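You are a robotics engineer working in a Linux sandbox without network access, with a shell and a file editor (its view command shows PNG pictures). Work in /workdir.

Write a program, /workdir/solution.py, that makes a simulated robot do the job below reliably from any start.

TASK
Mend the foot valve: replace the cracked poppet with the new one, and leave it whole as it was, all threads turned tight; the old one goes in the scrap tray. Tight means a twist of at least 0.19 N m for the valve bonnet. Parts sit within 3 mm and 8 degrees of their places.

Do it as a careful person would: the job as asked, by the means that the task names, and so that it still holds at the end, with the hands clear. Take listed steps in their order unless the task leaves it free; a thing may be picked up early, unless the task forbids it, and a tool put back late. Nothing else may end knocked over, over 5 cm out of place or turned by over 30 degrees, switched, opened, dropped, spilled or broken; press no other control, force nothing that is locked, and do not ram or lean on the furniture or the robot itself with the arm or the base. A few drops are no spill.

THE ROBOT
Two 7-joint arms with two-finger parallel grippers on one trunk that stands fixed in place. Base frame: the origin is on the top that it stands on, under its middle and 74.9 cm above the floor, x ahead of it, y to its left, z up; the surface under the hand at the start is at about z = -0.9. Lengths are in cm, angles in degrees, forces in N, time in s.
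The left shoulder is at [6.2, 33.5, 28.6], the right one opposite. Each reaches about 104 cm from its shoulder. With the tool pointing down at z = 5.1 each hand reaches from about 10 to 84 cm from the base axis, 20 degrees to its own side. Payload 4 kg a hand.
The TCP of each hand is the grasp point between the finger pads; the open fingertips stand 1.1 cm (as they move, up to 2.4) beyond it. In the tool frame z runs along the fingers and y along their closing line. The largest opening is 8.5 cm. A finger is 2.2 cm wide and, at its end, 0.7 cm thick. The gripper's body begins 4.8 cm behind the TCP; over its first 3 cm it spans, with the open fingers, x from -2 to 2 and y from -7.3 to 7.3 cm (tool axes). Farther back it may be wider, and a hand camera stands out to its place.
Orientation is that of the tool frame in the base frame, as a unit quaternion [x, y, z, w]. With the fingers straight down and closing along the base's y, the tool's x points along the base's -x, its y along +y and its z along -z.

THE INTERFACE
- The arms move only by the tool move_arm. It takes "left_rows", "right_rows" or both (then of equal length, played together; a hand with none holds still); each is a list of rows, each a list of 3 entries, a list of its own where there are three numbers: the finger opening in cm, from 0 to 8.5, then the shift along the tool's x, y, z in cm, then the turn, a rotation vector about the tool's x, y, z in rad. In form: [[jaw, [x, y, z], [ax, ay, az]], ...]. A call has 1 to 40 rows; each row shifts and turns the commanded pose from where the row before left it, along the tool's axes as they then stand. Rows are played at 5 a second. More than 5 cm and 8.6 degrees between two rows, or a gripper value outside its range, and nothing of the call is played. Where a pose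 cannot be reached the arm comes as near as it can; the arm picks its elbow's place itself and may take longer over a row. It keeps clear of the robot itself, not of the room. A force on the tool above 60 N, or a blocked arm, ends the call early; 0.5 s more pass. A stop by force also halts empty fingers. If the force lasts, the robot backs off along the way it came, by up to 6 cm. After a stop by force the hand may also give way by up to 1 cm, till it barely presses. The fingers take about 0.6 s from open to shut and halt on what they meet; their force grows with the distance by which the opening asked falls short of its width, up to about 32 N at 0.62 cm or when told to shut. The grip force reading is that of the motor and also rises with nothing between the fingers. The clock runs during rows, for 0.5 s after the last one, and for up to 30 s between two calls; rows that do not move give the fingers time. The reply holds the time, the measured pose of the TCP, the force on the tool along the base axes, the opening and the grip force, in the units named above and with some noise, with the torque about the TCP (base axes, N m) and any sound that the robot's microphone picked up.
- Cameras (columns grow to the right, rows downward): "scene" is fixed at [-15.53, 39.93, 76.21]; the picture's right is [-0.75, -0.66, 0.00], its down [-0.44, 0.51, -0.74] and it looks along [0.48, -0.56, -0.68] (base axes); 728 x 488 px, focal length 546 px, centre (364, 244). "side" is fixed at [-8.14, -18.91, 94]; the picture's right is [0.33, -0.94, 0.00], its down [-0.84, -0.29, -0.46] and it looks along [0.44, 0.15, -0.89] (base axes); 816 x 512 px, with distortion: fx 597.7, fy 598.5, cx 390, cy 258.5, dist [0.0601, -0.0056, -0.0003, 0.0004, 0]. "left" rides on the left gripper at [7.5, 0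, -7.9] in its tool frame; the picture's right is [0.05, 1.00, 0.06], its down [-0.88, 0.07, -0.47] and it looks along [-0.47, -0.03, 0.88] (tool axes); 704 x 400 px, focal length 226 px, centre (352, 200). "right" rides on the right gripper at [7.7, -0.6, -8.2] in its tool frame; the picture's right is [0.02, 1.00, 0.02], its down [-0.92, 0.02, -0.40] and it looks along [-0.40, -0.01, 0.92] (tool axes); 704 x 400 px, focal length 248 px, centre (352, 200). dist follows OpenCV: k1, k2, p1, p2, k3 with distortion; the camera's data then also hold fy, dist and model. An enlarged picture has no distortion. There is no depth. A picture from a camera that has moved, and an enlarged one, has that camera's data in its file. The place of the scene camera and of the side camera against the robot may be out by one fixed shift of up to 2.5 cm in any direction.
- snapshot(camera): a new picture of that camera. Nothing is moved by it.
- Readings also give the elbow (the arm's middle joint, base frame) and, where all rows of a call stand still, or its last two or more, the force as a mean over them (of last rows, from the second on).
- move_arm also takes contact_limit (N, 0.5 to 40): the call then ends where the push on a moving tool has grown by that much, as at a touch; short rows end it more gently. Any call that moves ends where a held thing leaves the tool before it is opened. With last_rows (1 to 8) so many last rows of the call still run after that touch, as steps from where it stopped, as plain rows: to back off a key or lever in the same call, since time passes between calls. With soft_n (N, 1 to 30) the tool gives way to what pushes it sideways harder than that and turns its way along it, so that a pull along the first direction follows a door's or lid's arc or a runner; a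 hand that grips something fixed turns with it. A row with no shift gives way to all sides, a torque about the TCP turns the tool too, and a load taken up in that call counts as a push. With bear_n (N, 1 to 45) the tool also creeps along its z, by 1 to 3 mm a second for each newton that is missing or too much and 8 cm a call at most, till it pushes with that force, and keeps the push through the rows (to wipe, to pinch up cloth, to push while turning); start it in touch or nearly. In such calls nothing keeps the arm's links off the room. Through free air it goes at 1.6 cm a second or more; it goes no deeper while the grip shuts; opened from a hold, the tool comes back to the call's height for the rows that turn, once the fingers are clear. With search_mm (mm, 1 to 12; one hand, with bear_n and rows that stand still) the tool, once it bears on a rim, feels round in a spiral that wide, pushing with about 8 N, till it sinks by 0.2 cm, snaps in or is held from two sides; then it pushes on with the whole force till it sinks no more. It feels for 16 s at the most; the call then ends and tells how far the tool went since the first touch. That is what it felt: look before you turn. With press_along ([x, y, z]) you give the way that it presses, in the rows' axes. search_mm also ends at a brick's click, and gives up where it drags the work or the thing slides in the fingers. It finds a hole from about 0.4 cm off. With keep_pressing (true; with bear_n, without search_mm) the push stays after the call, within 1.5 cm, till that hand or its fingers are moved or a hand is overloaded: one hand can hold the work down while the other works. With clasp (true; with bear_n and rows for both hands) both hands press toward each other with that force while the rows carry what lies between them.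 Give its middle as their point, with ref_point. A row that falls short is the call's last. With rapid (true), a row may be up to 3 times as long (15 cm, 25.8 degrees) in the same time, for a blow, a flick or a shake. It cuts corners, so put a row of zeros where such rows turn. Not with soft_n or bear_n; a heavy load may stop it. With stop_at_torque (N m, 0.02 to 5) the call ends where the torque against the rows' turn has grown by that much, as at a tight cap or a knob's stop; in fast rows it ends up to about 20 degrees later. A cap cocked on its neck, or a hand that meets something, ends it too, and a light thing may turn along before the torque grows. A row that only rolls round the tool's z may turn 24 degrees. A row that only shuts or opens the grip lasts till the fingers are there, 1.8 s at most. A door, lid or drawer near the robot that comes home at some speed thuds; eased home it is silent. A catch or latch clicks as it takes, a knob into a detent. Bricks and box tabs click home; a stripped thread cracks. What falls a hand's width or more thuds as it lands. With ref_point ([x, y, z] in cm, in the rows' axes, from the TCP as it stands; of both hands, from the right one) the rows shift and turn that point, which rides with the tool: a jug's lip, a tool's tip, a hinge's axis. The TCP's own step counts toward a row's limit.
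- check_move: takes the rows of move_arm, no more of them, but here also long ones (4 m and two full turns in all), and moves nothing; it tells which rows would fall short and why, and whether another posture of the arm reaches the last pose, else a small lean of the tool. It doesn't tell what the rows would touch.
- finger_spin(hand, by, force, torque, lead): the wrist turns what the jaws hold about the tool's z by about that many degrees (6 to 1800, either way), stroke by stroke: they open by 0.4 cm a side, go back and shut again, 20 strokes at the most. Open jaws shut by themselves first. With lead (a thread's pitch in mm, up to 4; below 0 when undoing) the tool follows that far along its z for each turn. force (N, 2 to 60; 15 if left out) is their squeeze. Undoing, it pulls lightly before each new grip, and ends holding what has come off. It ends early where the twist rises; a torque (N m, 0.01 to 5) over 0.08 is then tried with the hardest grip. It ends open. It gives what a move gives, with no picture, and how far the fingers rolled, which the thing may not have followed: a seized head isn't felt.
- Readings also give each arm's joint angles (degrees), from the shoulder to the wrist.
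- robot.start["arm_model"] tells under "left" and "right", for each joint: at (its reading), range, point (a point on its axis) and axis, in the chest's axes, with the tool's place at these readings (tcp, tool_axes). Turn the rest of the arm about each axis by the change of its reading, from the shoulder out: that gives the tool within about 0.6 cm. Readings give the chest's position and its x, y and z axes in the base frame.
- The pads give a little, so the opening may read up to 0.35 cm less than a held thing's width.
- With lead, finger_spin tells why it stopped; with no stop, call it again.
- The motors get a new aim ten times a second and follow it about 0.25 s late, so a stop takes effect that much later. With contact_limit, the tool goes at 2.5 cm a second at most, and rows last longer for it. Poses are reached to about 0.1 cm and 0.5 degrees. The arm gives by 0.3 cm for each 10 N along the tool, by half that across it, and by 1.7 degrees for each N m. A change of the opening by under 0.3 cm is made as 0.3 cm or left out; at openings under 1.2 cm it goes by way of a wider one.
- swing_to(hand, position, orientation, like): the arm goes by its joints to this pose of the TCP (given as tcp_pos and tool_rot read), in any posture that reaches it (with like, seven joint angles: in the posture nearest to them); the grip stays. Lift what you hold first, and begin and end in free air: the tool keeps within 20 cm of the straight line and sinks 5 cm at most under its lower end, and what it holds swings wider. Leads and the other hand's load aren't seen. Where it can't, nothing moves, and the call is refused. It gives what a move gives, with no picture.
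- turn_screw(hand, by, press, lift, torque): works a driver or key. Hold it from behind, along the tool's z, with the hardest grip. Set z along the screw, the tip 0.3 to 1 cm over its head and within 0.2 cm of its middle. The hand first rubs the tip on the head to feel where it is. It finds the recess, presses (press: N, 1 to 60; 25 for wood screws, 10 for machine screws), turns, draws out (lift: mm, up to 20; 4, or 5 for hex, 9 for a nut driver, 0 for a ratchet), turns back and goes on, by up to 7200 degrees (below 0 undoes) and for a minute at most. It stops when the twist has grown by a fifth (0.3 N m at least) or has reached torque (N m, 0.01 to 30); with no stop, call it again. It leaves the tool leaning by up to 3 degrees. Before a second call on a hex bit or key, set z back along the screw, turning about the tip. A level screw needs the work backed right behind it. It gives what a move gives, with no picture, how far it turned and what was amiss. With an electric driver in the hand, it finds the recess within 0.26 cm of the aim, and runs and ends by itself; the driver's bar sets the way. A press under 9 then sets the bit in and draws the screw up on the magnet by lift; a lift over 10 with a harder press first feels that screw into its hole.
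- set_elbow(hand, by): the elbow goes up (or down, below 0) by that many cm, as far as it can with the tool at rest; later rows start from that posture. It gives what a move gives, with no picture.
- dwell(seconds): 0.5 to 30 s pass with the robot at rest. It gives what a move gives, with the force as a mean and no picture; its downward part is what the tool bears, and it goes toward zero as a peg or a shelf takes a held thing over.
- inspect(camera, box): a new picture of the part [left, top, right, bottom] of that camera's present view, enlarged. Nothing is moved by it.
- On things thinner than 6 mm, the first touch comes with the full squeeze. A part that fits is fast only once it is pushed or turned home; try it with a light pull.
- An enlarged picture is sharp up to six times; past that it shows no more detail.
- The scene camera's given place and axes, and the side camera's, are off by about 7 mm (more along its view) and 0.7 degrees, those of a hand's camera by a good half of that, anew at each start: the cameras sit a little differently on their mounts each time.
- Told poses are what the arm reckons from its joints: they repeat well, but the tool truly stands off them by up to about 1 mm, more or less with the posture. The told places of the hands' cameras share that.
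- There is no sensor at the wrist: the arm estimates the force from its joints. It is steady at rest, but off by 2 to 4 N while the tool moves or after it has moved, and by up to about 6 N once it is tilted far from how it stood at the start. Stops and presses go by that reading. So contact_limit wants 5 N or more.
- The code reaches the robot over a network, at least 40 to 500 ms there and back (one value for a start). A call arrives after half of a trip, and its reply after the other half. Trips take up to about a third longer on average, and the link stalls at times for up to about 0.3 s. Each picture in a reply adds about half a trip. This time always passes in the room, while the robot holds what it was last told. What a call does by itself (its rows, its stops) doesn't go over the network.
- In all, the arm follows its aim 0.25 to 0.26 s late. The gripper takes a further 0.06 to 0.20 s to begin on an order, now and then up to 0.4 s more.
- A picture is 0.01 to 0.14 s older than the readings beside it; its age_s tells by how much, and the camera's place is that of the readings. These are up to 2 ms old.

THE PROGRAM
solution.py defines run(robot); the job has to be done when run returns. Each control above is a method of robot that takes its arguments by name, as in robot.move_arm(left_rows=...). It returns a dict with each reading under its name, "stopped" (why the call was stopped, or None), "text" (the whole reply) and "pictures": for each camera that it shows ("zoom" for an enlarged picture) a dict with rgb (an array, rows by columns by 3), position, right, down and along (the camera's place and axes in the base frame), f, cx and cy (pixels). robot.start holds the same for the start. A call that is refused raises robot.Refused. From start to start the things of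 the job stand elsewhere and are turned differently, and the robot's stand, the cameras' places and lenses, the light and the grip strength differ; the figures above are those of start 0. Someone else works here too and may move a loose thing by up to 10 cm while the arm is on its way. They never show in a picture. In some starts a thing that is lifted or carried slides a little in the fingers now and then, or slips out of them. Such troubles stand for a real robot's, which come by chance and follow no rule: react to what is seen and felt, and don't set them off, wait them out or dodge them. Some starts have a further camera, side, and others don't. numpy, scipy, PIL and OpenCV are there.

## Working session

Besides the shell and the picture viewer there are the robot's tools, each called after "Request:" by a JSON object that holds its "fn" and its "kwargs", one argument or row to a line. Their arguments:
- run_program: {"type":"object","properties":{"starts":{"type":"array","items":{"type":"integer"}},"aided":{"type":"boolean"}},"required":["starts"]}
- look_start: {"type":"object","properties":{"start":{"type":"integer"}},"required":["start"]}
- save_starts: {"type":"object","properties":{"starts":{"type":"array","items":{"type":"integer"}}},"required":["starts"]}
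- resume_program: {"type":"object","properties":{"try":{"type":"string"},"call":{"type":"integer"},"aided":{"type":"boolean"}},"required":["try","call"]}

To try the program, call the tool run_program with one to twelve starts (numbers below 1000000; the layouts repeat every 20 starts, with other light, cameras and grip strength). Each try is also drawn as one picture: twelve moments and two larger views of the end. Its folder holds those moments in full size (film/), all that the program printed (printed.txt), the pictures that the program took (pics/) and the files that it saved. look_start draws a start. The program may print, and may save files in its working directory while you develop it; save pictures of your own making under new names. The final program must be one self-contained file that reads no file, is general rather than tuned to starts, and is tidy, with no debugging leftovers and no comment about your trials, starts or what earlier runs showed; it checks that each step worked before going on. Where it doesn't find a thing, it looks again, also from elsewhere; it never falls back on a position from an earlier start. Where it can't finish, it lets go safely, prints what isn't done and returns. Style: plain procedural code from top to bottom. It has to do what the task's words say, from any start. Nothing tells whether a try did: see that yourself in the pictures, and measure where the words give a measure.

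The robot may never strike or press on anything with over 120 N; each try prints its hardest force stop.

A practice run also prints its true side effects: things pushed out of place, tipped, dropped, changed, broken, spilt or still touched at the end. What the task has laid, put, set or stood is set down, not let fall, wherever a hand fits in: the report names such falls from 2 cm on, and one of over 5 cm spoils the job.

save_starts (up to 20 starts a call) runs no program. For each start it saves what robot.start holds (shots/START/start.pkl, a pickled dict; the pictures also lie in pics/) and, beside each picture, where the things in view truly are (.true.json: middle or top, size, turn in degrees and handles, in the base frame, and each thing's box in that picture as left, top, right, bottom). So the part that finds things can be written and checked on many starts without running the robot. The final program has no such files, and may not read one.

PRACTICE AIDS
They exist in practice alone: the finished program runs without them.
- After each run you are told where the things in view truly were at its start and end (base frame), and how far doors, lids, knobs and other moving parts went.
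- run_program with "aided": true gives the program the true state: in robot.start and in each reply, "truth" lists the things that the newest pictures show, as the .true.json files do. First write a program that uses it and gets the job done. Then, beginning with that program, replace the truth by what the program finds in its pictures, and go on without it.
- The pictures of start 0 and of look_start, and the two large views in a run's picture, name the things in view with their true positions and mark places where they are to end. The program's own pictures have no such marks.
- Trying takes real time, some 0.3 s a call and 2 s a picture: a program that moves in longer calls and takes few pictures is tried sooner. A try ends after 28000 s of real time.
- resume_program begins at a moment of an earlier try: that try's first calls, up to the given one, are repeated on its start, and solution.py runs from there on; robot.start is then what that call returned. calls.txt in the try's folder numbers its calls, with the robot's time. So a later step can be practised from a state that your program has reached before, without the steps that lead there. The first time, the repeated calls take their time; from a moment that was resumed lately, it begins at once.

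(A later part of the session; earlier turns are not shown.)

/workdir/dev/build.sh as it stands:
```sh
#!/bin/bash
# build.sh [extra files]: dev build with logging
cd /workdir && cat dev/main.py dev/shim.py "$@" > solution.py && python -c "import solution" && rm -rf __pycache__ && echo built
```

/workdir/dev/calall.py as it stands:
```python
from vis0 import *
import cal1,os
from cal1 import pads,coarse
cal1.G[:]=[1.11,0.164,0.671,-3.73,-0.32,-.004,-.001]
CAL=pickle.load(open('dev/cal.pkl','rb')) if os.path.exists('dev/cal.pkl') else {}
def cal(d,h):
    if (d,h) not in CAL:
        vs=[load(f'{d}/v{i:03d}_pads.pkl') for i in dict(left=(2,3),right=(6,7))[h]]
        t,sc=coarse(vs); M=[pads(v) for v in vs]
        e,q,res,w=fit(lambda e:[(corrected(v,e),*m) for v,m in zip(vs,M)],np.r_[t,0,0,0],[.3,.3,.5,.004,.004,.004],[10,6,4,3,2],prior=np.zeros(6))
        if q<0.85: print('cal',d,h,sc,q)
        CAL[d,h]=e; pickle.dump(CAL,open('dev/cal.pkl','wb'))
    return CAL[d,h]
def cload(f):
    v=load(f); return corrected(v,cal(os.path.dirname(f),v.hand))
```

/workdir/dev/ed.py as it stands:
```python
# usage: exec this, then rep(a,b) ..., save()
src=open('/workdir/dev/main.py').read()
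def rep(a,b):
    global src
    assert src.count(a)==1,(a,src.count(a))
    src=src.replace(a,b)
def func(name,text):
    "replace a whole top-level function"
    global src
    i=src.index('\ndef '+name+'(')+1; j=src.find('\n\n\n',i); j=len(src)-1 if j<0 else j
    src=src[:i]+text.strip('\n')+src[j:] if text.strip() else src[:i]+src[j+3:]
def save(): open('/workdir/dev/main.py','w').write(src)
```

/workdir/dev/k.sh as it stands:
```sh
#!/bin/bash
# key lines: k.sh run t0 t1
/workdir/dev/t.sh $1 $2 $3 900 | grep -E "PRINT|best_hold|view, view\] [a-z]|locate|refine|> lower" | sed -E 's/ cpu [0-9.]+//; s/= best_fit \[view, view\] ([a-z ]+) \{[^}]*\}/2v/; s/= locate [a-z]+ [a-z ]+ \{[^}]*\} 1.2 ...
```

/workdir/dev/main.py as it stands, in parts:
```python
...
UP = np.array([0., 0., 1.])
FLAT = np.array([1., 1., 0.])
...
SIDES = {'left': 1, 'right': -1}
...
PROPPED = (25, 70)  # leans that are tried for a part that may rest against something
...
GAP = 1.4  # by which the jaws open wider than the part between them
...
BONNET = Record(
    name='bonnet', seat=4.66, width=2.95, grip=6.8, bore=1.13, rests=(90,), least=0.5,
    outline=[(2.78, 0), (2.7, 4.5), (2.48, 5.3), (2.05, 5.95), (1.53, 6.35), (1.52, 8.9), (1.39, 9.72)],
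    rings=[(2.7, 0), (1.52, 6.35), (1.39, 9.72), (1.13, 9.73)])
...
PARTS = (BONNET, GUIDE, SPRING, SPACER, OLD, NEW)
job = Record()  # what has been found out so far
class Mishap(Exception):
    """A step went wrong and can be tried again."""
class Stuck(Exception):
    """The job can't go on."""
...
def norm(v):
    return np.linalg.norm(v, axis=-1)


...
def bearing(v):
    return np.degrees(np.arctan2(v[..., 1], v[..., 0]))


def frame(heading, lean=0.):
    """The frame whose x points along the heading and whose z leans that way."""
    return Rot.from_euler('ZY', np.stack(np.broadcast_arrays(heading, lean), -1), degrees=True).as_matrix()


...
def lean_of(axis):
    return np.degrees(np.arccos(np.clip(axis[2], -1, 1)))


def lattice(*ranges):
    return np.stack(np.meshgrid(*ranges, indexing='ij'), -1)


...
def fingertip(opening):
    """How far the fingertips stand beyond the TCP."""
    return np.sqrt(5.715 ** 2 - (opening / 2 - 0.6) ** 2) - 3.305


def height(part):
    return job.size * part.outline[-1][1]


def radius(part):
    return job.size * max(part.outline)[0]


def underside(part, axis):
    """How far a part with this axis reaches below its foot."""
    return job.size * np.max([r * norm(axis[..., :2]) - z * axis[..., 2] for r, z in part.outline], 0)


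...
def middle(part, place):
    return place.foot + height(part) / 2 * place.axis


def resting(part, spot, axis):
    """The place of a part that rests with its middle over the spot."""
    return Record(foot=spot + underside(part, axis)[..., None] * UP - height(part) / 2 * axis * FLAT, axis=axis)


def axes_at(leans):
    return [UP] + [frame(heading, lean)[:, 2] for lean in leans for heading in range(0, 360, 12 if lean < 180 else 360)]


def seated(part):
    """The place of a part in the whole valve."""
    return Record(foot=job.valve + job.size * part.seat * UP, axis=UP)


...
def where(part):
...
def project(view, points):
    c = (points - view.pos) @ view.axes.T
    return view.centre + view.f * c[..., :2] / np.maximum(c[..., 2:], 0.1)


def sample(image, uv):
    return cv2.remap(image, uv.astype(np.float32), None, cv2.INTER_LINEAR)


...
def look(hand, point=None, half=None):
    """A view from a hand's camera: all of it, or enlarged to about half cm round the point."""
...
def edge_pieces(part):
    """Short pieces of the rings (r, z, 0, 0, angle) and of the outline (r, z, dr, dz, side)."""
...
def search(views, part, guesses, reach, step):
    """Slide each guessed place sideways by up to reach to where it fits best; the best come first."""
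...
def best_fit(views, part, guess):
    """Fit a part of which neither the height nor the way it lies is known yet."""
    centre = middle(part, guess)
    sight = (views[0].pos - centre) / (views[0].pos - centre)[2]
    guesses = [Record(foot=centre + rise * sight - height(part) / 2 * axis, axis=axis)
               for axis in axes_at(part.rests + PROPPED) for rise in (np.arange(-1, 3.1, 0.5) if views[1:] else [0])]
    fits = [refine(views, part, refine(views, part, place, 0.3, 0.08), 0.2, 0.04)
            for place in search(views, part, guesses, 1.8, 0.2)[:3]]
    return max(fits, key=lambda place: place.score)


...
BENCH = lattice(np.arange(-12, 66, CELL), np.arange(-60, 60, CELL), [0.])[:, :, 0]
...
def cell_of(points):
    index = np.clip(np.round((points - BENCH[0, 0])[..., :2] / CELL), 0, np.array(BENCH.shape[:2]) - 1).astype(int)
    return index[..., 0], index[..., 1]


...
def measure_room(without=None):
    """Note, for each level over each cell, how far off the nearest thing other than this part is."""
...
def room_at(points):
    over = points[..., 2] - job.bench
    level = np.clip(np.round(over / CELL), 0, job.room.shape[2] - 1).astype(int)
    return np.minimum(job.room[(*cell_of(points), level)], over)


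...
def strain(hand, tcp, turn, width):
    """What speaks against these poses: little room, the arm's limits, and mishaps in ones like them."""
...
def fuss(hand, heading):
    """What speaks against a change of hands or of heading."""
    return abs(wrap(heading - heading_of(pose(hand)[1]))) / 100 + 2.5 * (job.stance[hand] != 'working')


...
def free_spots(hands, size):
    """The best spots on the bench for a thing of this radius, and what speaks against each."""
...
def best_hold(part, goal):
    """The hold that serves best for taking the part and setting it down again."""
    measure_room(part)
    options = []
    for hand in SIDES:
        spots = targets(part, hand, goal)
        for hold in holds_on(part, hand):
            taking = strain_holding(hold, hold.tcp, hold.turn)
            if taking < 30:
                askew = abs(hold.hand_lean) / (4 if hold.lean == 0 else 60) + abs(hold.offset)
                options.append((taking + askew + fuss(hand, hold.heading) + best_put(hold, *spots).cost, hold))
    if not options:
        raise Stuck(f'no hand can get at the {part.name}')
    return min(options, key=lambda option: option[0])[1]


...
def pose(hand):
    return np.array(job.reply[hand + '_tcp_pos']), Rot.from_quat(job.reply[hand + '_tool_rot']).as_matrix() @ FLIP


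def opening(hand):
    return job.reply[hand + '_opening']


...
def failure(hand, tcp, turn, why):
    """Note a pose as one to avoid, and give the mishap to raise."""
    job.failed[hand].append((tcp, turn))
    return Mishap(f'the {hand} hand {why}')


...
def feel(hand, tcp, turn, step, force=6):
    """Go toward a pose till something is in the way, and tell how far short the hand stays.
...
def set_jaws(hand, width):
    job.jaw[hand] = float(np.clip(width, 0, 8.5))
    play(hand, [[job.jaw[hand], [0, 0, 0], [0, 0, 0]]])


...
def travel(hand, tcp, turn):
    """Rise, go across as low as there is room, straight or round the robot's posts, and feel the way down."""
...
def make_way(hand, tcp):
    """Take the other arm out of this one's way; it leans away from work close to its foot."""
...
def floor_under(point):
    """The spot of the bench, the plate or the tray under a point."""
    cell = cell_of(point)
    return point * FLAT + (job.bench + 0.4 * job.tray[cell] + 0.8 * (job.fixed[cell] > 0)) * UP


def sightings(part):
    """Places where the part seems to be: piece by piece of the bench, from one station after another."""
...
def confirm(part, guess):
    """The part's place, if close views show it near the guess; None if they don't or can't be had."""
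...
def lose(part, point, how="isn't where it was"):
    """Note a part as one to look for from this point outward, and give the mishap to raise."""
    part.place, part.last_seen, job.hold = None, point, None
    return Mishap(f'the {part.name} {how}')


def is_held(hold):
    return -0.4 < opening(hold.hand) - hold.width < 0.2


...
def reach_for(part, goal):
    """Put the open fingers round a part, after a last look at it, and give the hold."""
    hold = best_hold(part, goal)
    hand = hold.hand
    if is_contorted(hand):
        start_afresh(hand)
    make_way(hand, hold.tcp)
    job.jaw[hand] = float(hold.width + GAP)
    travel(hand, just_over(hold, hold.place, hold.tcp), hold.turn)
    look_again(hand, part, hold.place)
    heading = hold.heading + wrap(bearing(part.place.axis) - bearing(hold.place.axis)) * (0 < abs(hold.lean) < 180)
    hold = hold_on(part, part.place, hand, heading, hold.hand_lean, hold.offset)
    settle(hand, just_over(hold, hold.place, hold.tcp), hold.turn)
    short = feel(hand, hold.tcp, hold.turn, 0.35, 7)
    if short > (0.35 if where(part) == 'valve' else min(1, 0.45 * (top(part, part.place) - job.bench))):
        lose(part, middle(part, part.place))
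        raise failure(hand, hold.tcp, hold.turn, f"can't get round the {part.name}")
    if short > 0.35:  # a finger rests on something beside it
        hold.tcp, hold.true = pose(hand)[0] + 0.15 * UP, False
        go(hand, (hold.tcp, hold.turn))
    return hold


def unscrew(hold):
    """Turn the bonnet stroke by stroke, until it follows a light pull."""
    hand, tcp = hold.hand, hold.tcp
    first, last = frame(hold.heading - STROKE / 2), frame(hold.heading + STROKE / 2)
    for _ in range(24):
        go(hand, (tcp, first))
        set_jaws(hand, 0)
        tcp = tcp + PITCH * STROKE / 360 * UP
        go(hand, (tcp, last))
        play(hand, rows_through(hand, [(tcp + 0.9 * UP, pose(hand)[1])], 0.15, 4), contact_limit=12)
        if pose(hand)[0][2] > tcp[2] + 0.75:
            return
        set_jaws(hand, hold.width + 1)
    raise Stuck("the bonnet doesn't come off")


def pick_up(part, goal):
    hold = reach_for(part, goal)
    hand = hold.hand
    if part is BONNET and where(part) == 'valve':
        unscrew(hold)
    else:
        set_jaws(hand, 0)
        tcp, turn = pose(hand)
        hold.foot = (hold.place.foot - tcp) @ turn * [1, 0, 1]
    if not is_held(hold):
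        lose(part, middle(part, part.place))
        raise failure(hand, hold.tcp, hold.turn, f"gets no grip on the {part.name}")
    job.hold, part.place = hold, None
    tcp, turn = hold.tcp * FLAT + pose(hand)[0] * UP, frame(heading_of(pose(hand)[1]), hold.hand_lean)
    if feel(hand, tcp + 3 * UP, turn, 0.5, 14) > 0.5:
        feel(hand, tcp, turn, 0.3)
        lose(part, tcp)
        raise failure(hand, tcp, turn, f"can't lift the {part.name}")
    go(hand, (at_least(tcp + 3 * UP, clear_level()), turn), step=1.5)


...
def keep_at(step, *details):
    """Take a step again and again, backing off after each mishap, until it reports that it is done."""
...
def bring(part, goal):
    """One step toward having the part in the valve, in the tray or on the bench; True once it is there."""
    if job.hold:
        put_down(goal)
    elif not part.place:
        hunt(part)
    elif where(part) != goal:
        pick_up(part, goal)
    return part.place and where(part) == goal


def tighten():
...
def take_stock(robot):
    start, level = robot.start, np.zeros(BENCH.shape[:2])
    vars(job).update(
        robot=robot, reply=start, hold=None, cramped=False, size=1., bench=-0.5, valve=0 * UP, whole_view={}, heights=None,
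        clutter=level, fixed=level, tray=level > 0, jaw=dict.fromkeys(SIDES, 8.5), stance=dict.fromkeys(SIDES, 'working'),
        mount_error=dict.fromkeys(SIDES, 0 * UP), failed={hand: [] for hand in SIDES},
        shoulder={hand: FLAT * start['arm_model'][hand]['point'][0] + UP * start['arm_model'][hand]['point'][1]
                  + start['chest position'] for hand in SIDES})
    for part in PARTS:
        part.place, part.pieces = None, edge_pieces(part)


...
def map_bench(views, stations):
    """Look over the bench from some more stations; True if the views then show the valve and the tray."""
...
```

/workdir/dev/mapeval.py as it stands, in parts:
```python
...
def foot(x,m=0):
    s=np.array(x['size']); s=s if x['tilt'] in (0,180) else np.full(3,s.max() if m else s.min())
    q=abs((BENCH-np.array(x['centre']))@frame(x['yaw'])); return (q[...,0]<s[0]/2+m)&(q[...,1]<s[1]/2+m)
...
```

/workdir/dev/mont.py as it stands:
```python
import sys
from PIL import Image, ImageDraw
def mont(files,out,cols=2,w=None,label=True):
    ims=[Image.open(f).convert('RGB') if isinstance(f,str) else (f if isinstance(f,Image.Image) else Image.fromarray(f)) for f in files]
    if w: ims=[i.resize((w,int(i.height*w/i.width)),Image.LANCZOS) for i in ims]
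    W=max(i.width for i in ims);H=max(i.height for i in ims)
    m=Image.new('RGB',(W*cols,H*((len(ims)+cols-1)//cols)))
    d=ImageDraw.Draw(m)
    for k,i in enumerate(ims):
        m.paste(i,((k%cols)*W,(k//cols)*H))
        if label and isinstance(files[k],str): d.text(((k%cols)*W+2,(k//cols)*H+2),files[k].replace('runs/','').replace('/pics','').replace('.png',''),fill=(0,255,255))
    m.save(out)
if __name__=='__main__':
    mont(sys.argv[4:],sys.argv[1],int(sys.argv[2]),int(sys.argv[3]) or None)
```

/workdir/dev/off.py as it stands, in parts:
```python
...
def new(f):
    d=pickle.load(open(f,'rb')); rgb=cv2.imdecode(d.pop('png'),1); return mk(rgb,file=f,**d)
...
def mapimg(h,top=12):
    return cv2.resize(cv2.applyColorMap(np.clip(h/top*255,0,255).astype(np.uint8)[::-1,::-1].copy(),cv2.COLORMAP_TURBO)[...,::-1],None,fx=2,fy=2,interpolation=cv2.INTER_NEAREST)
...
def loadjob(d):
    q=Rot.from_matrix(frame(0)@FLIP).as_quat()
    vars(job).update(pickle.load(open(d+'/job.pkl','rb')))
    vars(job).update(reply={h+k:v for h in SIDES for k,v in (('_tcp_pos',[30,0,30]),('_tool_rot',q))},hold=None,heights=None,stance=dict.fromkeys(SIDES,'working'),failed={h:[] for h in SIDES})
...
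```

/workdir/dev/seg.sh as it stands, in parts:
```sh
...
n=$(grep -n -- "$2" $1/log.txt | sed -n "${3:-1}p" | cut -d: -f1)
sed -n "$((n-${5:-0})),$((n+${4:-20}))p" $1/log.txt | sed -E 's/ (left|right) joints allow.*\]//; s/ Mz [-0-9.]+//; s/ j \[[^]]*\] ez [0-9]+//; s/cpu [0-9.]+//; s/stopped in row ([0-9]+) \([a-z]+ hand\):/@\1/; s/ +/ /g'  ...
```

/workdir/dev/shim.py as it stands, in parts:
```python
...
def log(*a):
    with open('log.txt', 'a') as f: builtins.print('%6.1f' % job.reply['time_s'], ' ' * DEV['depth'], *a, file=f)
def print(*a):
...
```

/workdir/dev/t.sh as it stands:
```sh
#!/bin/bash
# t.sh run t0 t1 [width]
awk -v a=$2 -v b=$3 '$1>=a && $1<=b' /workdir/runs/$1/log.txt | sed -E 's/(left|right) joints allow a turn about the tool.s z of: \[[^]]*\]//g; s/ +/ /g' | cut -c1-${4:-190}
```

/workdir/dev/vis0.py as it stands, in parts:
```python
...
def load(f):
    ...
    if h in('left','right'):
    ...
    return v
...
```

View /tmp/a.png

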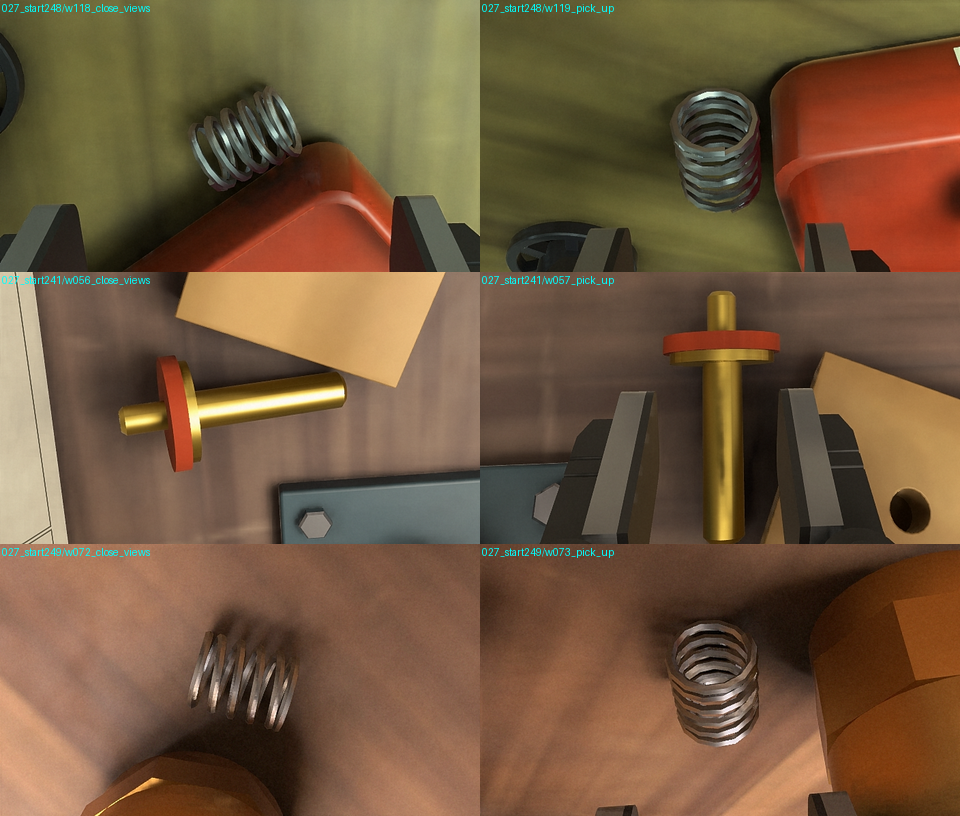

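```bash
cd /workdir && cat > /tmp/e.py <<'E'
exec(open('/workdir/dev/ed.py').read())
rep('''    return np.minimum(job.room[(*cell_of(points), level)], over)''','''    headroom = np.hypot(np.maximum(50 - points[..., 0], 0), np.maximum(55 - over, 0))  # a shelf may hang on the far wall
    return np.min([job.room[(*cell_of(points), level)], over, headroom], 0)''')
rep('''    guesses = [Record(foot=centre + rise * sight - height(part) / 2 * axis, axis=axis)
               for axis in axes_at(part.rests + PROPPED) for rise in (np.arange(-1, 3.1, 0.5) if views[1:] else [0])]''','''    rises = [rise for rise in np.arange(-4, 3.1, 0.5) if centre[2] + rise > job.bench] if views[1:] else [0]
    guesses = [Record(foot=centre + rise * sight - height(part) / 2 * axis, axis=axis)
               for axis in axes_at(part.rests + PROPPED) for rise in rises]''')
func('hunt','''
def at_rest(part, place):
    """The place made exact, where the part simply stands or lies."""
    centre, lean = middle(part, place), lean_of(place.axis)
    doubt = 45 / max(height(part), 2 * radius(part))
    lean = 0 if lean < max(8, doubt) else next((rest for rest in part.rests if abs(rest - lean) < doubt - 3), lean)
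    axis = frame(bearing(place.axis), lean)[:, 2].round(9)
    seen, on_floor = Record(foot=centre - height(part) / 2 * axis, axis=axis), resting(part, floor_under(centre), axis)
    return on_floor if norm(on_floor.foot - seen.foot) < 0.35 else seen


def hunt(part):
    """Find a part that isn't where it was, and how it lies."""
    for guess in sightings(part):
        place = confirm(part, guess)
        if place:
            part.place = at_rest(part, place)
            return
    raise Stuck(f"the {part.name} can't be found")
''')
rep('''    return on_floor if norm(on_floor.foot - seen.foot) < 0.35 else seen''','''    sunk = seen.foot[2] - underside(part, axis) < job.bench
    return on_floor if sunk or norm(on_floor.foot - seen.foot) < 0.35 else seen''')
rep('''        raise Stuck(f'no hand can get at the {part.name}')''','''        part.hemmed_in = True
        raise Mishap(f'no hand can get at the {part.name}')''')
rep('''        lose(part, middle(part, part.place))
        raise failure(hand, hold.tcp, hold.turn, f"can't get round the {part.name}")''','''        raise miss(hold, "can't get round")''')
rep('''        lose(part, middle(part, part.place))
        raise failure(hand, hold.tcp, hold.turn, f"gets no grip on the {part.name}")''','''        raise miss(hold, 'gets no grip on')''')
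rep('''def is_held(hold):''','''def miss(hold, how):
    """Note that a hold has failed and may have shifted the part, and give the mishap to raise."""
    hold.part.hemmed_in = True
    lose(hold.part, middle(hold.part, hold.place))
    return failure(hold.hand, hold.tcp, hold.turn, f'{how} the {hold.part.name}')


def is_held(hold):''')
rep('''def unscrew(hold):''','''def lay_aside(part):
    """Take a part that has rolled up against something by its two ends, and lay it a little way off."""
    measure_room(part)
    place, part.hemmed_in = part.place, False
    length = height(part) * norm(place.axis[:2])
    spot = middle(part, place) * FLAT + (place.foot[2] - underside(part, place.axis)) * UP
    options = []
    for hand in SIDES:
        for heading, lean in lattice(bearing(place.axis) + [-90, 90], [-25, -10, 10, 25]).reshape(-1, 2):
            turn, away = frame(heading, lean), np.sign(lean) * frame(heading)[:, 0]
            tcp = spot + 0.3 * away + (0.2 + 1.1 * abs(turn[2, 0])) * UP + fingertip(length) * turn[:, 2]
            cost = strain(hand, tcp + np.outer([0, 2.5], away), turn, length + GAP).sum() + fuss(hand, heading)
            options.append((cost + abs(lean) / 15, hand, tcp, turn, 2.5 * away))
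    _, hand, tcp, turn, shift = min(options, key=lambda option: option[0])
    make_way(hand, tcp)
    job.jaw[hand] = float(min(length + GAP, 8.5))
    travel(hand, tcp, turn)
    lose(part, middle(part, place) + shift)
    set_jaws(hand, 0)
    feel(hand, tcp + shift + 0.1 * UP, turn, 0.3, 9)
    set_jaws(hand, length + GAP)


def unscrew(hold):''')
rep('''    elif where(part) != goal:
        pick_up(part, goal)''','''    elif where(part) != goal:
        if part.hemmed_in and part is not BONNET and abs(part.place.axis[2]) < 0.4:
            lay_aside(part)
        else:
            pick_up(part, goal)''')
rep('''    job.hold, part.place = hold, None
''','''    job.hold, part.place, part.hemmed_in = hold, None, False
''')
rep('''        part.place, part.pieces = None, edge_pieces(part)''','''        part.place, part.hemmed_in, part.pieces = None, False, edge_pieces(part)''')
save()
E
python /tmp/e.py; head -5 runs/027_start248/calls.txt; cat > dev/resume.py <<'E'
# resume.py run time part goal -> dev/scn.py for resume_program; prints the call number
import sys,re,pickle,zlib,base64,numpy as np
run,t,part,goal=sys.argv[1],float(sys.argv[2]),sys.argv[3],sys.argv[4]
d='/workdir/runs/'+run; J=pickle.load(open(d+'/job.pkl','rb')); J.pop('heights')
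vec=lambda s:np.array([float(x) for x in s.split()])
P={};M={};hand=None
for l in open(d+'/log.txt'):
    if float(l.split()[0])>t: break
    m=re.search(r'> check_camera (\w+)',l)
    if m: hand=m[1]
    m=re.search(r'= mount_error .* -> \[\[([^]]*)\]',l)
    if m: M[hand]=vec(m[1])
    m=re.search(r'refine ([a-z ]+) 1 \{foot=\[([^]]*)\] axis=\[([^]]*)\]',l) or re.search(r'is_it \[view, view\] ([a-z ]+) \{foot=\[([^]]*)\] axis=\[([^]]*)\].*-> True',l)
    if m: P[m[1]]=(vec(m[2]),vec(m[3]))
J['mount_error']=M
open('/workdir/dev/scn.py','w').write(f'''
def scenario(robot):
    import zlib, base64
    take_stock(robot); J, P = pickle.loads(zlib.decompress(base64.b64decode({base64.b64encode(zlib.compress(pickle.dumps((J,P))))})))
    vars(job).update(J)
    for p in PARTS: p.place = Record(foot=P[p.name][0], axis=P[p.name][1]) if p.name in P else seated(p)
    for h in SIDES: job.whole_view[h] = look(h); job.jaw[h] = min(8.5, opening(h))
    idle = max(SIDES, key=lambda h: abs(pose(h)[0][1])); job.stance[idle] = 'parked' if pose(idle)[0][2] > 38 else 'leaning'; job.inward = 45
    lose({part}, middle({part}, {part}.place)); {part}.hemmed_in = True
    try: keep_at(bring, {part}, '{goal}'); print('OK')
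    except Stuck as e: print('STUCK', e)
''')
print([l for l in open(d+'/calls.txt') if (m:=re.findall(r'[0-9]+\.[0-9]',l)) and abs(float(m[0])-t)<3])
E
python dev/resume.py 027_start248 833 SPRING valve && dev/build.sh dev/scn.py
```

```text
1 1.4 s move_arm
2 3.0 s move_arm
3 4.3 s move_arm
4 12.4 s swing_to
5 14.0 s move_arm
['486 833.7 s move_arm\n', '487 834.1 s check_move\n']
built
```

Request:
{"fn": "resume_program", "kwargs": {
  "try": "027_start248",
  "call": 486,
  "aided": true
}}

```text
start 248: the program ran to its end; ended at 986 s after 76 calls; force stops 0; side effects: none; picture: runs/028_start248/film.png
truly, at the start (base frame, cm): new poppet middle [33.4, -9.6, 2.5], turned 78.0 degrees; stem guide middle [24.4, -10.7, 8.4], turned -90.0 degrees; valve bonnet middle [24.4, -10.7, 8.4], turned -90.0 degrees; cracked poppet middle [24.4, -10.7, 5.8], turned -90.0 degrees; scrap tray top [21.4, 12.3, -0.5], turned -52.0 degrees; float arm carton middle [56.1, -53.5, 5.6], turned -115.0 degrees; check valve carton middle [53.2, 22.7, 5.6], turned -80.0 degrees; leaflet middle [50.3, -14.5, 12.3], turned -85.0 degrees; coupling carton middle [38.4, -70.1, 5.6], turned -118.0 degrees; poppet block middle [33.0, -19.6, 2.4], turned -95.0 degrees
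truly, at the end (base frame, cm): 
986 OK
```

```bash
cd /workdir && dev/k.sh 028_start248 0 9999; dev/t.sh 028_start248 850 885 110 | grep move; python dev/resume.py 027_start241 612 NEW valve && dev/build.sh dev/scn.py
```

```text
 857.1 2v -> {[24.7 3.4 -0.02] [-0.89 -0.44 -0.09] score=0.59} 
 910.7 2v -> {[25.61 1.14 0.09] [-0.88 -0.48 0.04] score=0.56} 
 910.7  spring valve -> hold(left h-151 l40 s-50 tcp[23.22 -0.16 1.91] foot[-0.95 -0. -3.11]) strain 3.2
 922.4 refine spring 1 {[25.56 1.17 0.11] [-0.88 -0.47 0. ] score=0.67}
 941.5 > lower {cost=29.15 tcp=[14.73 -4.77 1.96] turn=h-135/l-50 place={[13.5 -6. -0.82] [ 0. -0. 1.]}}
 951.7 refine spring 1 {[13.58 -5.96 -0.82] [0. 0. 1.] score=0.77}
 951.7  spring valve -> hold(left h-90 l0 s0 tcp[13.58 -5.96 1.92] foot[ 0. 0. -2.74]) strain 1.2
 960.2 refine spring 1 {[13.51 -6.06 -0.83] [0. 0. 1.] score=0.63}
 970.9 > lower {cost=2.73 tcp=[ 24.35 -10.8 8.08] turn=h-90/l0 place={[ 24.35 -10.75 5.35] [ 0. -0. 1.]}}
 986.1 refine spring 1 {[ 24.37 -10.72 5.36] [0. 0. 1.] score=0.64}
 986.1 PRINT OK
 853.4 . move l 16 9 [23.63, 2.73, 5.91] h-90/l-0 F [-1.5, -0.7, 0.4] Mz 0.09 o 6.04 j [18, 48, -62, 122, 60, 
 857.1 . move l 20 [30.03, 47.82, 40.29] h0/l-0 F [-1.6, -0.5, 2.5] Mz 0.08 o 6.04 j [-98, 35, -118, 91, 32, 1
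 869.7 . move r 17 [24.02, 2.17, 13.44] h116/l-10 F [-0.3, -0.5, 0.2] Mz -0.16 o 3.84 j [33, 25, -29, 116, 6, 
 874.2 . move r 24 9 [23.98, 2.21, 1.99] h116/l-10 F [-0.1, -2.2, 1.2] Mz 0.03 o 3.84 j [41, 39, -19, 121, 14,
 879.6 . move r 1 [24.0, 2.21, 1.99] h116/l-10 F [-0.6, -1.6, 0.4] Mz -0.02 o 2.39 j [41, 39, -20, 121, 14, 15
 880.8 . move r 9 9 [25.01, -0.09, 2.01] h116/l-10 F [0.2, -1.6, 0.2] Mz 0.01 o 2.39 j [37, 39, -20, 124, 15, 
 883.1 . move r 1 [24.98, -0.1, 2.03] h117/l-10 F [0.6, -1.4, 0.6] Mz -0.01 o 3.84 j [37, 39, -20, 123, 15, 15
 884.1 . move r 21 [29.77, -47.94, 40.11] h0/l-0 F [-1.1, -0.5, 1.2] Mz -0.07 o 3.84 j [-19, -5, 11, 94, 1, 90
['304 613.2 s move_arm\n', '305 613.8 s check_move\n']
built
```

Request:
{"fn": "resume_program", "kwargs": {
  "try": "027_start241",
  "call": 304,
  "aided": true
}}

```text
start 241: the program ran to its end; ended at 1058 s after 185 calls; force stops 0; side effects: fv bonnet is still touched; picture: runs/029_start241/film.png
truly, at the start (base frame, cm): new poppet middle [18.4, -15.2, 3.2], turned 137.0 degrees; valve bonnet middle [25.3, 2.3, 9.5], turned -86.0 degrees; scrap tray top [21.9, 19.3, 0.0], turned -100.0 degrees; leaflet middle [47.1, 6.3, 12.4], turned -89.0 degrees; check valve carton middle [55.2, 49.5, 5.2], turned -41.0 degrees; poppet block middle [29.8, -12.5, 0.7], turned -99.0 degrees; scrap tray middle [21.9, 19.3, 1.1], turned -100.0 degrees
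truly, at the end (base frame, cm): new poppet middle [30.3, -12.2, 0.9], turned -4.0 degrees; spring spacer middle [34.6, -23.9, 0.0], turned -85.0 degrees; valve spring middle [16.6, -1.5, 0.9], turned -94.0 degrees; stem guide middle [15.1, -7.4, 0.3], turned -86.0 degrees; valve bonnet middle [24.0, -24.0, 4.6], turned -142.0 degrees; cracked poppet middle [22.1, 19.9, 3.6], turned -85.0 degrees; scrap tray top [21.9, 19.3, 0.0], turned -100.0 degrees; poppet block middle [30.2, -19.5, 0.7], turned -105.0 degrees; leaflet middle [47.1, 6.3, 12.4], turned -89.0 degrees; scrap tray middle [21.9, 19.3, 1.1], turned -100.0 degrees; coupling carton middle [44.6, -60.0, 5.2], turned -118.0 degrees; float arm carton middle [62.8, -38.4, 10.1], turned -80.0 degrees
658 Trying again: the right hand met something on its way down
684 Trying again: the left hand can't get round the new poppet
734 Trying again: the left hand met something on its way down
757 Trying again: the right hand met something on its way down
785 Trying again: the left hand can't get round the new poppet
870 Trying again: no hand can get at the new poppet
934 Trying again: no hand can get at the new poppet
951 Trying again: the right hand met something on its way down
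957 Trying again: no hand can get at the new poppet
971 Trying again: the right hand met something on its way down
977 Trying again: no hand can get at the new poppet
996 Trying again: stopped in row 1 (left hand): the held thing left the tool; the commanded pose is now the measured one
1058 Trying again: the left hand can't get round the new poppet
1058 STUCK too many tries have failed
```

```bash
cd /workdir && dev/t.sh 029_start241 640 1000 900 | grep -E "PRINT|view, view\] [a-z]|move . [0-9]+ (9|7) .*TOUCH|move . [0-9] 9 " | grep -v is_it | sed -E 's/= best_fit.*-> //; s/ Mz [-0-9.]+//; s/ j \[.*ez [0-9]+//; s/stopped in row.*//; s/cpu.*TRUTH/T/; s/ERR.*//' | cut -c1-130; python - <<'E'
exec(open('/workdir/dev/off.py').read())
loadjob('runs/027_start241')
im=mapimg(np.maximum(job.clutter,job.fixed),8)
cv2.imwrite('/tmp/b.png',cv2.resize(im[70:210,200:380],None,fx=2.5,fy=2.5,interpolation=0)[...,::-1])
v=new(sorted(glob.glob('runs/027_start241/w*map_bench.pkl'))[3]); rgb=cv2.resize(sample(v.rgb,project(v,BENCH+job.bench*UP))[::-1,::-1],None,fx=2,fy=2)
cv2.imwrite('/tmp/a.png',cv2.resize(np.hstack([im[70:210,200:380],rgb[70:210,200:380]]),None,fx=2,fy=2)[...,::-1])
E
```

```text
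 643.0 = close_views -> [view, view] cpu 0.2 
 643.0 {foot=[35.65 -7.78 1.71] axis=[-0.97 -0.07 -0.22] score=0.64} T [32.2, -8.2, 1.0] tilt 103 
 650.1 . move r 26 9 [32.17, -7.39, 2.7] h94/l10 F [-0.2, 1.9, 3.9] o 8.32 
 656.1 . move r 6 9 [32.11, -7.39, 2.56] h94/l10 F [-0.6, 2.2, -0.2] o 8.32 
 657.8 PRINT Trying again: the right hand met something on its way down
 679.1 . move l 15 7 [28.87, -8.35, 4.02] h4/l-50 F [-1.8, 2.7, 3.0] o 2.51 
 682.3 . move l 10 7 [28.85, -8.38, 4.03] h4/l-50 F [-0.4, 1.8, 2.5] o 2.51 
 683.7 PRINT Trying again: the left hand can't get round the new poppet
 708.4 . move r 2 9 [32.37, -7.94, 13.81] h0/l0 F [-0.7, 1.2, 2.3] o 6.01
 715.2 . move r 2 9 [32.34, -8.0, 13.85] h150/l0 F [-0.8, 2.0, 0.5] o 6.01
 716.4 = close_views -> [view, view] cpu 0.2 
 716.4 {foot=[35.67 -7.79 1.66] axis=[-0.97 -0.07 -0.22] score=0.60} T [32.2, -8.2, 1.0] tilt 103 
 734.4 PRINT Trying again: the left hand met something on its way down
 757.3 PRINT Trying again: the right hand met something on its way down
 780.0 . move l 15 7 [28.99, -8.53, 4.13] h-176/l45 F [-1.8, -0.1, 2.2] o 2.57 
 783.2 . move l 10 7 [28.96, -8.52, 4.13] h-176/l45 F [-1.5, 1.0, 2.3] o 2.57 
 784.7 PRINT Trying again: the left hand can't get round the new poppet
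 810.9 . move r 2 9 [32.28, -8.05, 13.96] h0/l0 F [-0.3, 1.8, 1.3] o 6.04
 817.8 . move r 2 9 [32.32, -8.0, 13.93] h150/l0 F [-0.8, 1.0, 0.5] o 6.04
 818.9 = close_views -> [view, view] cpu 0.2 
 818.9 {foot=[35.61 -7.83 1.63] axis=[-0.97 -0.07 -0.22] score=0.62} T [32.2, -8.2, 1.0] tilt 103 
 839.6 . move r 9 9 [32.0, -6.95, 2.18] h-86/l-26 F [-0.7, 1.9, 0.3] o 2.84 
 841.1 . move r 12 9 [32.02, -5.78, 2.18] h-86/l-25 F [-1.1, 2.5, 3.9] o 2.84 
 843.5 . move r 7 9 [32.0, -5.66, 2.19] h-86/l-25 F [-1.4, 3.2, 4.9] o 2.84 
 862.5 . move r 2 9 [30.87, -8.33, 13.92] h-0/l-0 F [-0.2, 2.4, 0.5] o 6.04
 869.4 . move r 2 9 [30.88, -8.34, 13.95] h150/l-0 F [-0.9, 3.3, 2.3] o 6.04
 870.5 = close_views -> [view, view] cpu 0.2 
 870.5 {foot=[33.25 -6.03 1.51] axis=[-0.71 -0.67 -0.22] score=0.61} T [30.8, -8.5, 0.9] tilt 103 
 870.5 PRINT Trying again: no hand can get at the new poppet
 887.8 . move r 8 9 [29.86, -7.44, 2.23] h133/l25 F [-1.2, 3.2, 1.2] o 2.77 
 889.3 . move r 12 9 [29.36, -6.84, 2.23] h134/l25 F [0.2, 1.6, 3.2] o 2.77 
 891.4 . move r 8 9 [29.14, -6.64, 2.19] h133/l25 F [-0.7, 1.9, 4.1] o 2.77 
 893.2 . move r 6 9 [29.11, -6.53, 2.21] h133/l25 F [-0.5, 4.0, 4.1] o 2.77 
 904.0 = close_views -> [view, view] cpu 0.6 
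 904.0 {foot=[25.38 2.61 6.17] axis=[-0.05 -0.04 -1. ] score=0.42} T [29.7, -9.9, 0.9] tilt 103 
 926.1 . move r 2 9 [29.88, -9.77, 14.0] h-0/l-0 F [0.8, 1.1, 1.2] o 6.04
 932.5 . move r 2 9 [29.77, -9.81, 13.97] h135/l0 F [0.5, 3.3, 1.8] o 6.04
 933.7 = close_views -> [view, view] cpu 0.3 
 933.7 {foot=[30.82 -6.58 1.6 ] axis=[-0.33 -0.92 -0.22] score=0.61} T [29.7, -9.9, 0.9] tilt 103 
 933.7 PRINT Trying again: no hand can get at the new poppet
 943.3 . move r 26 9 [28.71, -9.49, 2.49] h160/l25 F [0.1, 1.1, 3.0] o 8.32 
 949.4 . move r 4 9 [28.71, -9.46, 2.4] h160/l25 F [0.1, 2.4, 0.9] o 8.32 
 950.9 PRINT Trying again: the right hand met something on its way down
 956.7 PRINT Trying again: no hand can get at the new poppet
 963.8 . move r 26 9 [28.75, -9.62, 2.45] h-20/l-25 F [0.2, 2.4, 4.9] o 8.35 
 969.9 . move r 4 9 [28.78, -9.62, 2.47] h-20/l-25 F [0.3, 2.3, 2.3] o 8.35 
 971.4 PRINT Trying again: the right hand met something on its way down
 977.2 PRINT Trying again: no hand can get at the new poppet
 996.0 PRINT Trying again: 
```

View /tmp/a.png

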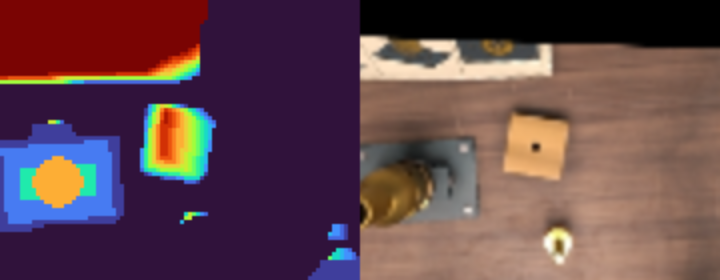

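```bash
cd /workdir && cat > /tmp/e.py <<'E'
exec(open('/workdir/dev/ed.py').read())
func('lay_aside','''
def lay_aside(part):
    """Take a part that has rolled up against something by the faces of its widest piece, and lay it on a free spot."""
    measure_room(part)
    place, part.hemmed_in = part.place, False
    faces = [job.size * z for r, z in part.outline if r > 0.8 * max(part.outline)[0]]
    width = faces[-1] - faces[0]
    headings, leans = lattice(bearing(place.axis) + [-90, 90], range(-30, 31, 10)).reshape(-1, 2).T
    turns = frame(headings, leans)
    tcps = place.foot + np.mean(faces) * place.axis + (fingertip(width) + (-0.1 if part.bore else 1.05)) * turns[..., 2]
    tcps += 0.3 * np.sign(leans)[:, None] * frame(headings)[..., 0]
    costs = {hand: strain(hand, tcps, turns, width + GAP) + fuss(hand, headings) + abs(leans) / 15 for hand in SIDES}
    hand = min(SIDES, key=lambda hand: costs[hand].min())
    tcp, turn = tcps[costs[hand].argmin()], turns[costs[hand].argmin()]
    spots, price = free_spots([hand], 5)
    shifts = resting(part, spots, place.axis).foot - place.foot
    shift = shifts[np.argmin(price + strain(hand, tcp + shifts, turn, width + GAP))]
    make_way(hand, tcp)
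    job.jaw[hand] = float(width + GAP)
    travel(hand, tcp, turn)
    lose(part, middle(part, place) + shift)
    set_jaws(hand, 0)
    travel(hand, tcp + shift, turn)
    set_jaws(hand, width + GAP)
''')
save()
E
python /tmp/e.py; dev/build.sh dev/scn.py
```

```text
built
```

Request:
{"fn": "resume_program", "kwargs": {
  "try": "027_start241",
  "call": 304,
  "aided": true
}}

```text
start 241: the program ran to its end; ended at 887 s after 124 calls; force stops 0; side effects: none; picture: runs/030_start241/film.png
truly, at the start (base frame, cm): new poppet middle [18.4, -15.2, 3.2], turned 137.0 degrees; valve bonnet middle [25.3, 2.3, 9.5], turned -86.0 degrees; scrap tray top [21.9, 19.3, 0.0], turned -100.0 degrees; leaflet middle [47.1, 6.3, 12.4], turned -89.0 degrees; check valve carton middle [55.2, 49.5, 5.2], turned -41.0 degrees; poppet block middle [29.8, -12.5, 0.7], turned -99.0 degrees; scrap tray middle [21.9, 19.3, 1.1], turned -100.0 degrees
truly, at the end (base frame, cm): new poppet middle [25.4, 2.3, 6.7], turned 99.0 degrees; spring spacer middle [34.6, -23.9, 0.0], turned -85.0 degrees; valve spring middle [16.6, -1.5, 0.9], turned -94.0 degrees; stem guide middle [15.1, -7.4, 0.3], turned -86.0 degrees; valve bonnet middle [24.0, -24.0, 4.6], turned -143.0 degrees; cracked poppet middle [22.1, 19.9, 3.6], turned -85.0 degrees; scrap tray top [21.9, 19.3, 0.0], turned -100.0 degrees; poppet block middle [29.6, -13.4, 0.7], turned -108.0 degrees; scrap tray middle [21.9, 19.3, 1.1], turned -100.0 degrees; leaflet middle [47.1, 6.3, 12.4], turned -89.0 degrees; coupling carton middle [44.6, -60.0, 5.2], turned -118.0 degrees
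765 Trying again: the new poppet has slipped out of the fingers
886 OK
```

```bash
cd /workdir && dev/t.sh 030_start241 642 770 900 | grep -E "PRINT|best_hold|best_fit .view, view\] [a-z]|move . [0-9]+ (9|7|14|6) |move . 1 " | sed -E 's/= best_fit.*-> //; s/ Mz [-0-9.]+//; s/ j \[.*ez [0-9]+//; s/stopped in row.*/TOUCH/; s/cpu.*TRUTH/T/; s/ERR.*//' | cut -c1-130; python dev/resume.py 027_start249 959 SPRING valve && dev/build.sh dev/scn.py
```

```text
 643.8 {foot=[35.68 -7.79 1.71] axis=[-0.97 -0.07 -0.22] score=0.65} T [32.2, -8.2, 1.0] tilt 103 
 650.9 . move r 20 9 [33.94, -7.89, 4.8] h94/l0 F [-1.3, 0.1, 2.0] o 2.21
 655.7 . move r 1 [33.96, -7.88, 4.84] h94/l0 F [-0.7, -0.3, 2.1] o 0.79
 661.1 . move r 20 9 [36.18, -35.81, 4.89] h94/l-0 F [-1.0, 1.4, 0.1] o 0.79
 665.9 . move r 1 [36.19, -35.82, 4.86] h94/l-0 F [-1.0, 1.8, 0.5] o 2.24
 681.5 . move r 14 9 [34.74, -34.88, 7.9] h15/l-0 F [0.0, 2.8, 0.5] o 6.01
 689.6 . move r 14 9 [34.48, -34.81, 7.92] h105/l-0 F [-0.6, 1.1, 2.6] o 6.01
 693.2 {foot=[ 37.91 -34.05 1.7 ] axis=[-0.95 -0.23 -0.22] score=0.66} T [34.5, -34.9, 1.0] tilt 103 
 693.2 = best_hold new poppet valve -> hold(right h13 l5 s108 tcp[ 33.3 -35.14 2.51] foot[ 4.77 -0. -0.32]) cpu 0.1 strain 1.2
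 702.8 . move r 15 9 [33.27, -35.19, 7.19] h13/l5 F [-0.4, 2.2, 2.4] o 2.61
 706.5 . move r 1 [33.37, -35.08, 7.34] h13/l5 F [-0.3, 2.1, 2.8] o 2.61
 707.9 . move r 1 [33.31, -35.15, 7.22] h13/l5 F [-0.7, 1.4, 1.5] o 2.61
 708.9 . move r 14 7 [33.32, -35.23, 2.42] h13/l5 F [-0.9, 1.7, 1.1] o 2.61
 712.5 . move r 1 [33.33, -35.24, 2.41] h13/l5 F [-1.1, 1.5, 1.3] o 1.16
 713.8 . move r 7 14 [33.33, -35.13, 5.47] h13/l5 F [-0.1, 1.5, -2.9] o 1.16
 724.5 . move r 29 9 [13.82, 6.62, 5.87] h-30/l5 F [-1.3, 1.9, 1.1] o 1.16
 731.0 . move r 1 [13.87, 6.69, 5.85] h-30/l5 F [-1.5, 2.0, 0.4] o 1.16
 732.0 . move r 30 6 [13.83, 6.75, 2.48] h-30/l5 F [-0.7, 1.8, 2.5] o 1.16 TOUCH
 737.9 . move r 8 6 [13.83, 6.72, 2.47] h-30/l5 F [-0.7, 2.1, 0.3] o 1.16 TOUCH
 739.5 . move r 1 [13.82, 6.73, 2.47] h-30/l5 F [-0.5, 2.1, 0.9] o 2.57
 742.4 = best_hold new poppet valve -> hold(right h151 l40 s-63 tcp[12.49 7.65 2.36] foot[-4.55 0. -4.6 ]) cpu 0.3 strain 1.4
 750.1 . move r 15 9 [12.56, 7.54, 7.21] h151/l40 F [-1.0, 3.2, 2.2] o 2.57
 753.9 . move r 1 [12.39, 7.68, 7.23] h151/l40 F [0.8, 0.9, 2.7] o 2.61
 755.4 . move r 15 7 [12.39, 7.71, 2.26] h150/l40 F [-0.3, 2.3, 1.4] o 2.57
 759.1 . move r 1 [12.41, 7.71, 2.27] h150/l40 F [-0.1, 2.5, 1.6] o 1.16
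 760.5 . move r 7 14 [12.32, 7.65, 5.34] h150/l40 F [0.1, 3.3, -3.7] o 1.16
 765.0 PRINT Trying again: the new poppet has slipped out of the fingers
 765.0 . move r 1 [12.34, 7.56, 18.05] h150/l40 F [-0.1, 2.8, -0.7] o 3.89
['426 959.6 s move_arm\n', '427 960.2 s check_move\n']
built
```

Request:
{"fn": "resume_program", "kwargs": {
  "try": "027_start249",
  "call": 426,
  "aided": true
}}

```text
start 249: the program ran to its end; ended at 1207 s after 257 calls; force stops 0; side effects: fv spring is still touched; picture: runs/031_start249/film.png
truly, at the start (base frame, cm): new poppet middle [23.9, -22.9, 2.9], turned -103.0 degrees; stem guide middle [15.2, -26.3, 9.1], turned -94.0 degrees; valve bonnet middle [15.2, -26.3, 9.1], turned -94.0 degrees; cracked poppet middle [15.2, -26.3, 6.4], turned -94.0 degrees; scrap tray top [20.2, -5.0, -0.2], turned -93.0 degrees; float arm carton middle [46.5, -67.8, 5.5], turned -104.0 degrees; poppet block middle [26.2, -37.9, 2.8], turned -80.0 degrees; check valve carton middle [49.4, 14.8, 5.5], turned -152.0 degrees; leaflet middle [46.3, -28.0, 13.0], turned -87.0 degrees
truly, at the end (base frame, cm): new poppet middle [15.2, -26.3, 6.4], turned -103.0 degrees; spring spacer middle [15.2, -26.3, 5.5], turned -91.0 degrees; valve spring middle [38.0, 30.0, 40.5], turned 14.0 degrees; stem guide middle [28.5, -18.0, 0.1], turned -168.0 degrees; valve bonnet middle [25.3, 10.6, 4.4], turned -171.0 degrees; cracked poppet middle [20.0, -4.9, 3.3], turned -92.0 degrees; scrap tray top [20.2, -5.0, -0.2], turned -93.0 degrees; suction hose coil middle [31.7, 34.3, 2.8], turned 31.0 degrees; check valve carton middle [49.4, 14.8, 5.5], turned -152.0 degrees; poppet block middle [26.2, -37.9, 2.8],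 turned -80.0 degrees
1124 Trying again: the left hand finds no way
1134 Keeping the posture: it found no way there; nothing moved
1134 Trying again: the left hand finds no way
1140 Keeping the posture: it found no way there; nothing moved
1140 Trying again: the left hand finds no way
1147 Keeping the posture: it found no way there; nothing moved
1147 Trying again: the left hand finds no way
1153 Keeping the posture: it found no way there; nothing moved
1153 Trying again: the left hand finds no way
1159 Keeping the posture: it found no way there; nothing moved
1159 Trying again: the left hand finds no way
1166 Keeping the posture: it found no way there; nothing moved
1166 Trying again: the left hand finds no way
1172 Keeping the posture: it found no way there; nothing moved
1172 Trying again: the left hand finds no way
1178 Keeping the posture: it found no way there; nothing moved
1178 Trying again: the left hand finds no way
1184 Keeping the posture: it found no way there; nothing moved
1184 Trying again: the left hand finds no way
1191 Keeping the posture: it found no way there; nothing moved
1191 Trying again: the left hand finds no way
1197 Keeping the posture: it found no way there; nothing moved
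1197 Trying again: the left hand finds no way
1203 Keeping the posture: it found no way there; nothing moved
1203 Trying again: the left hand finds no way
1203 STUCK too many tries have failed
```

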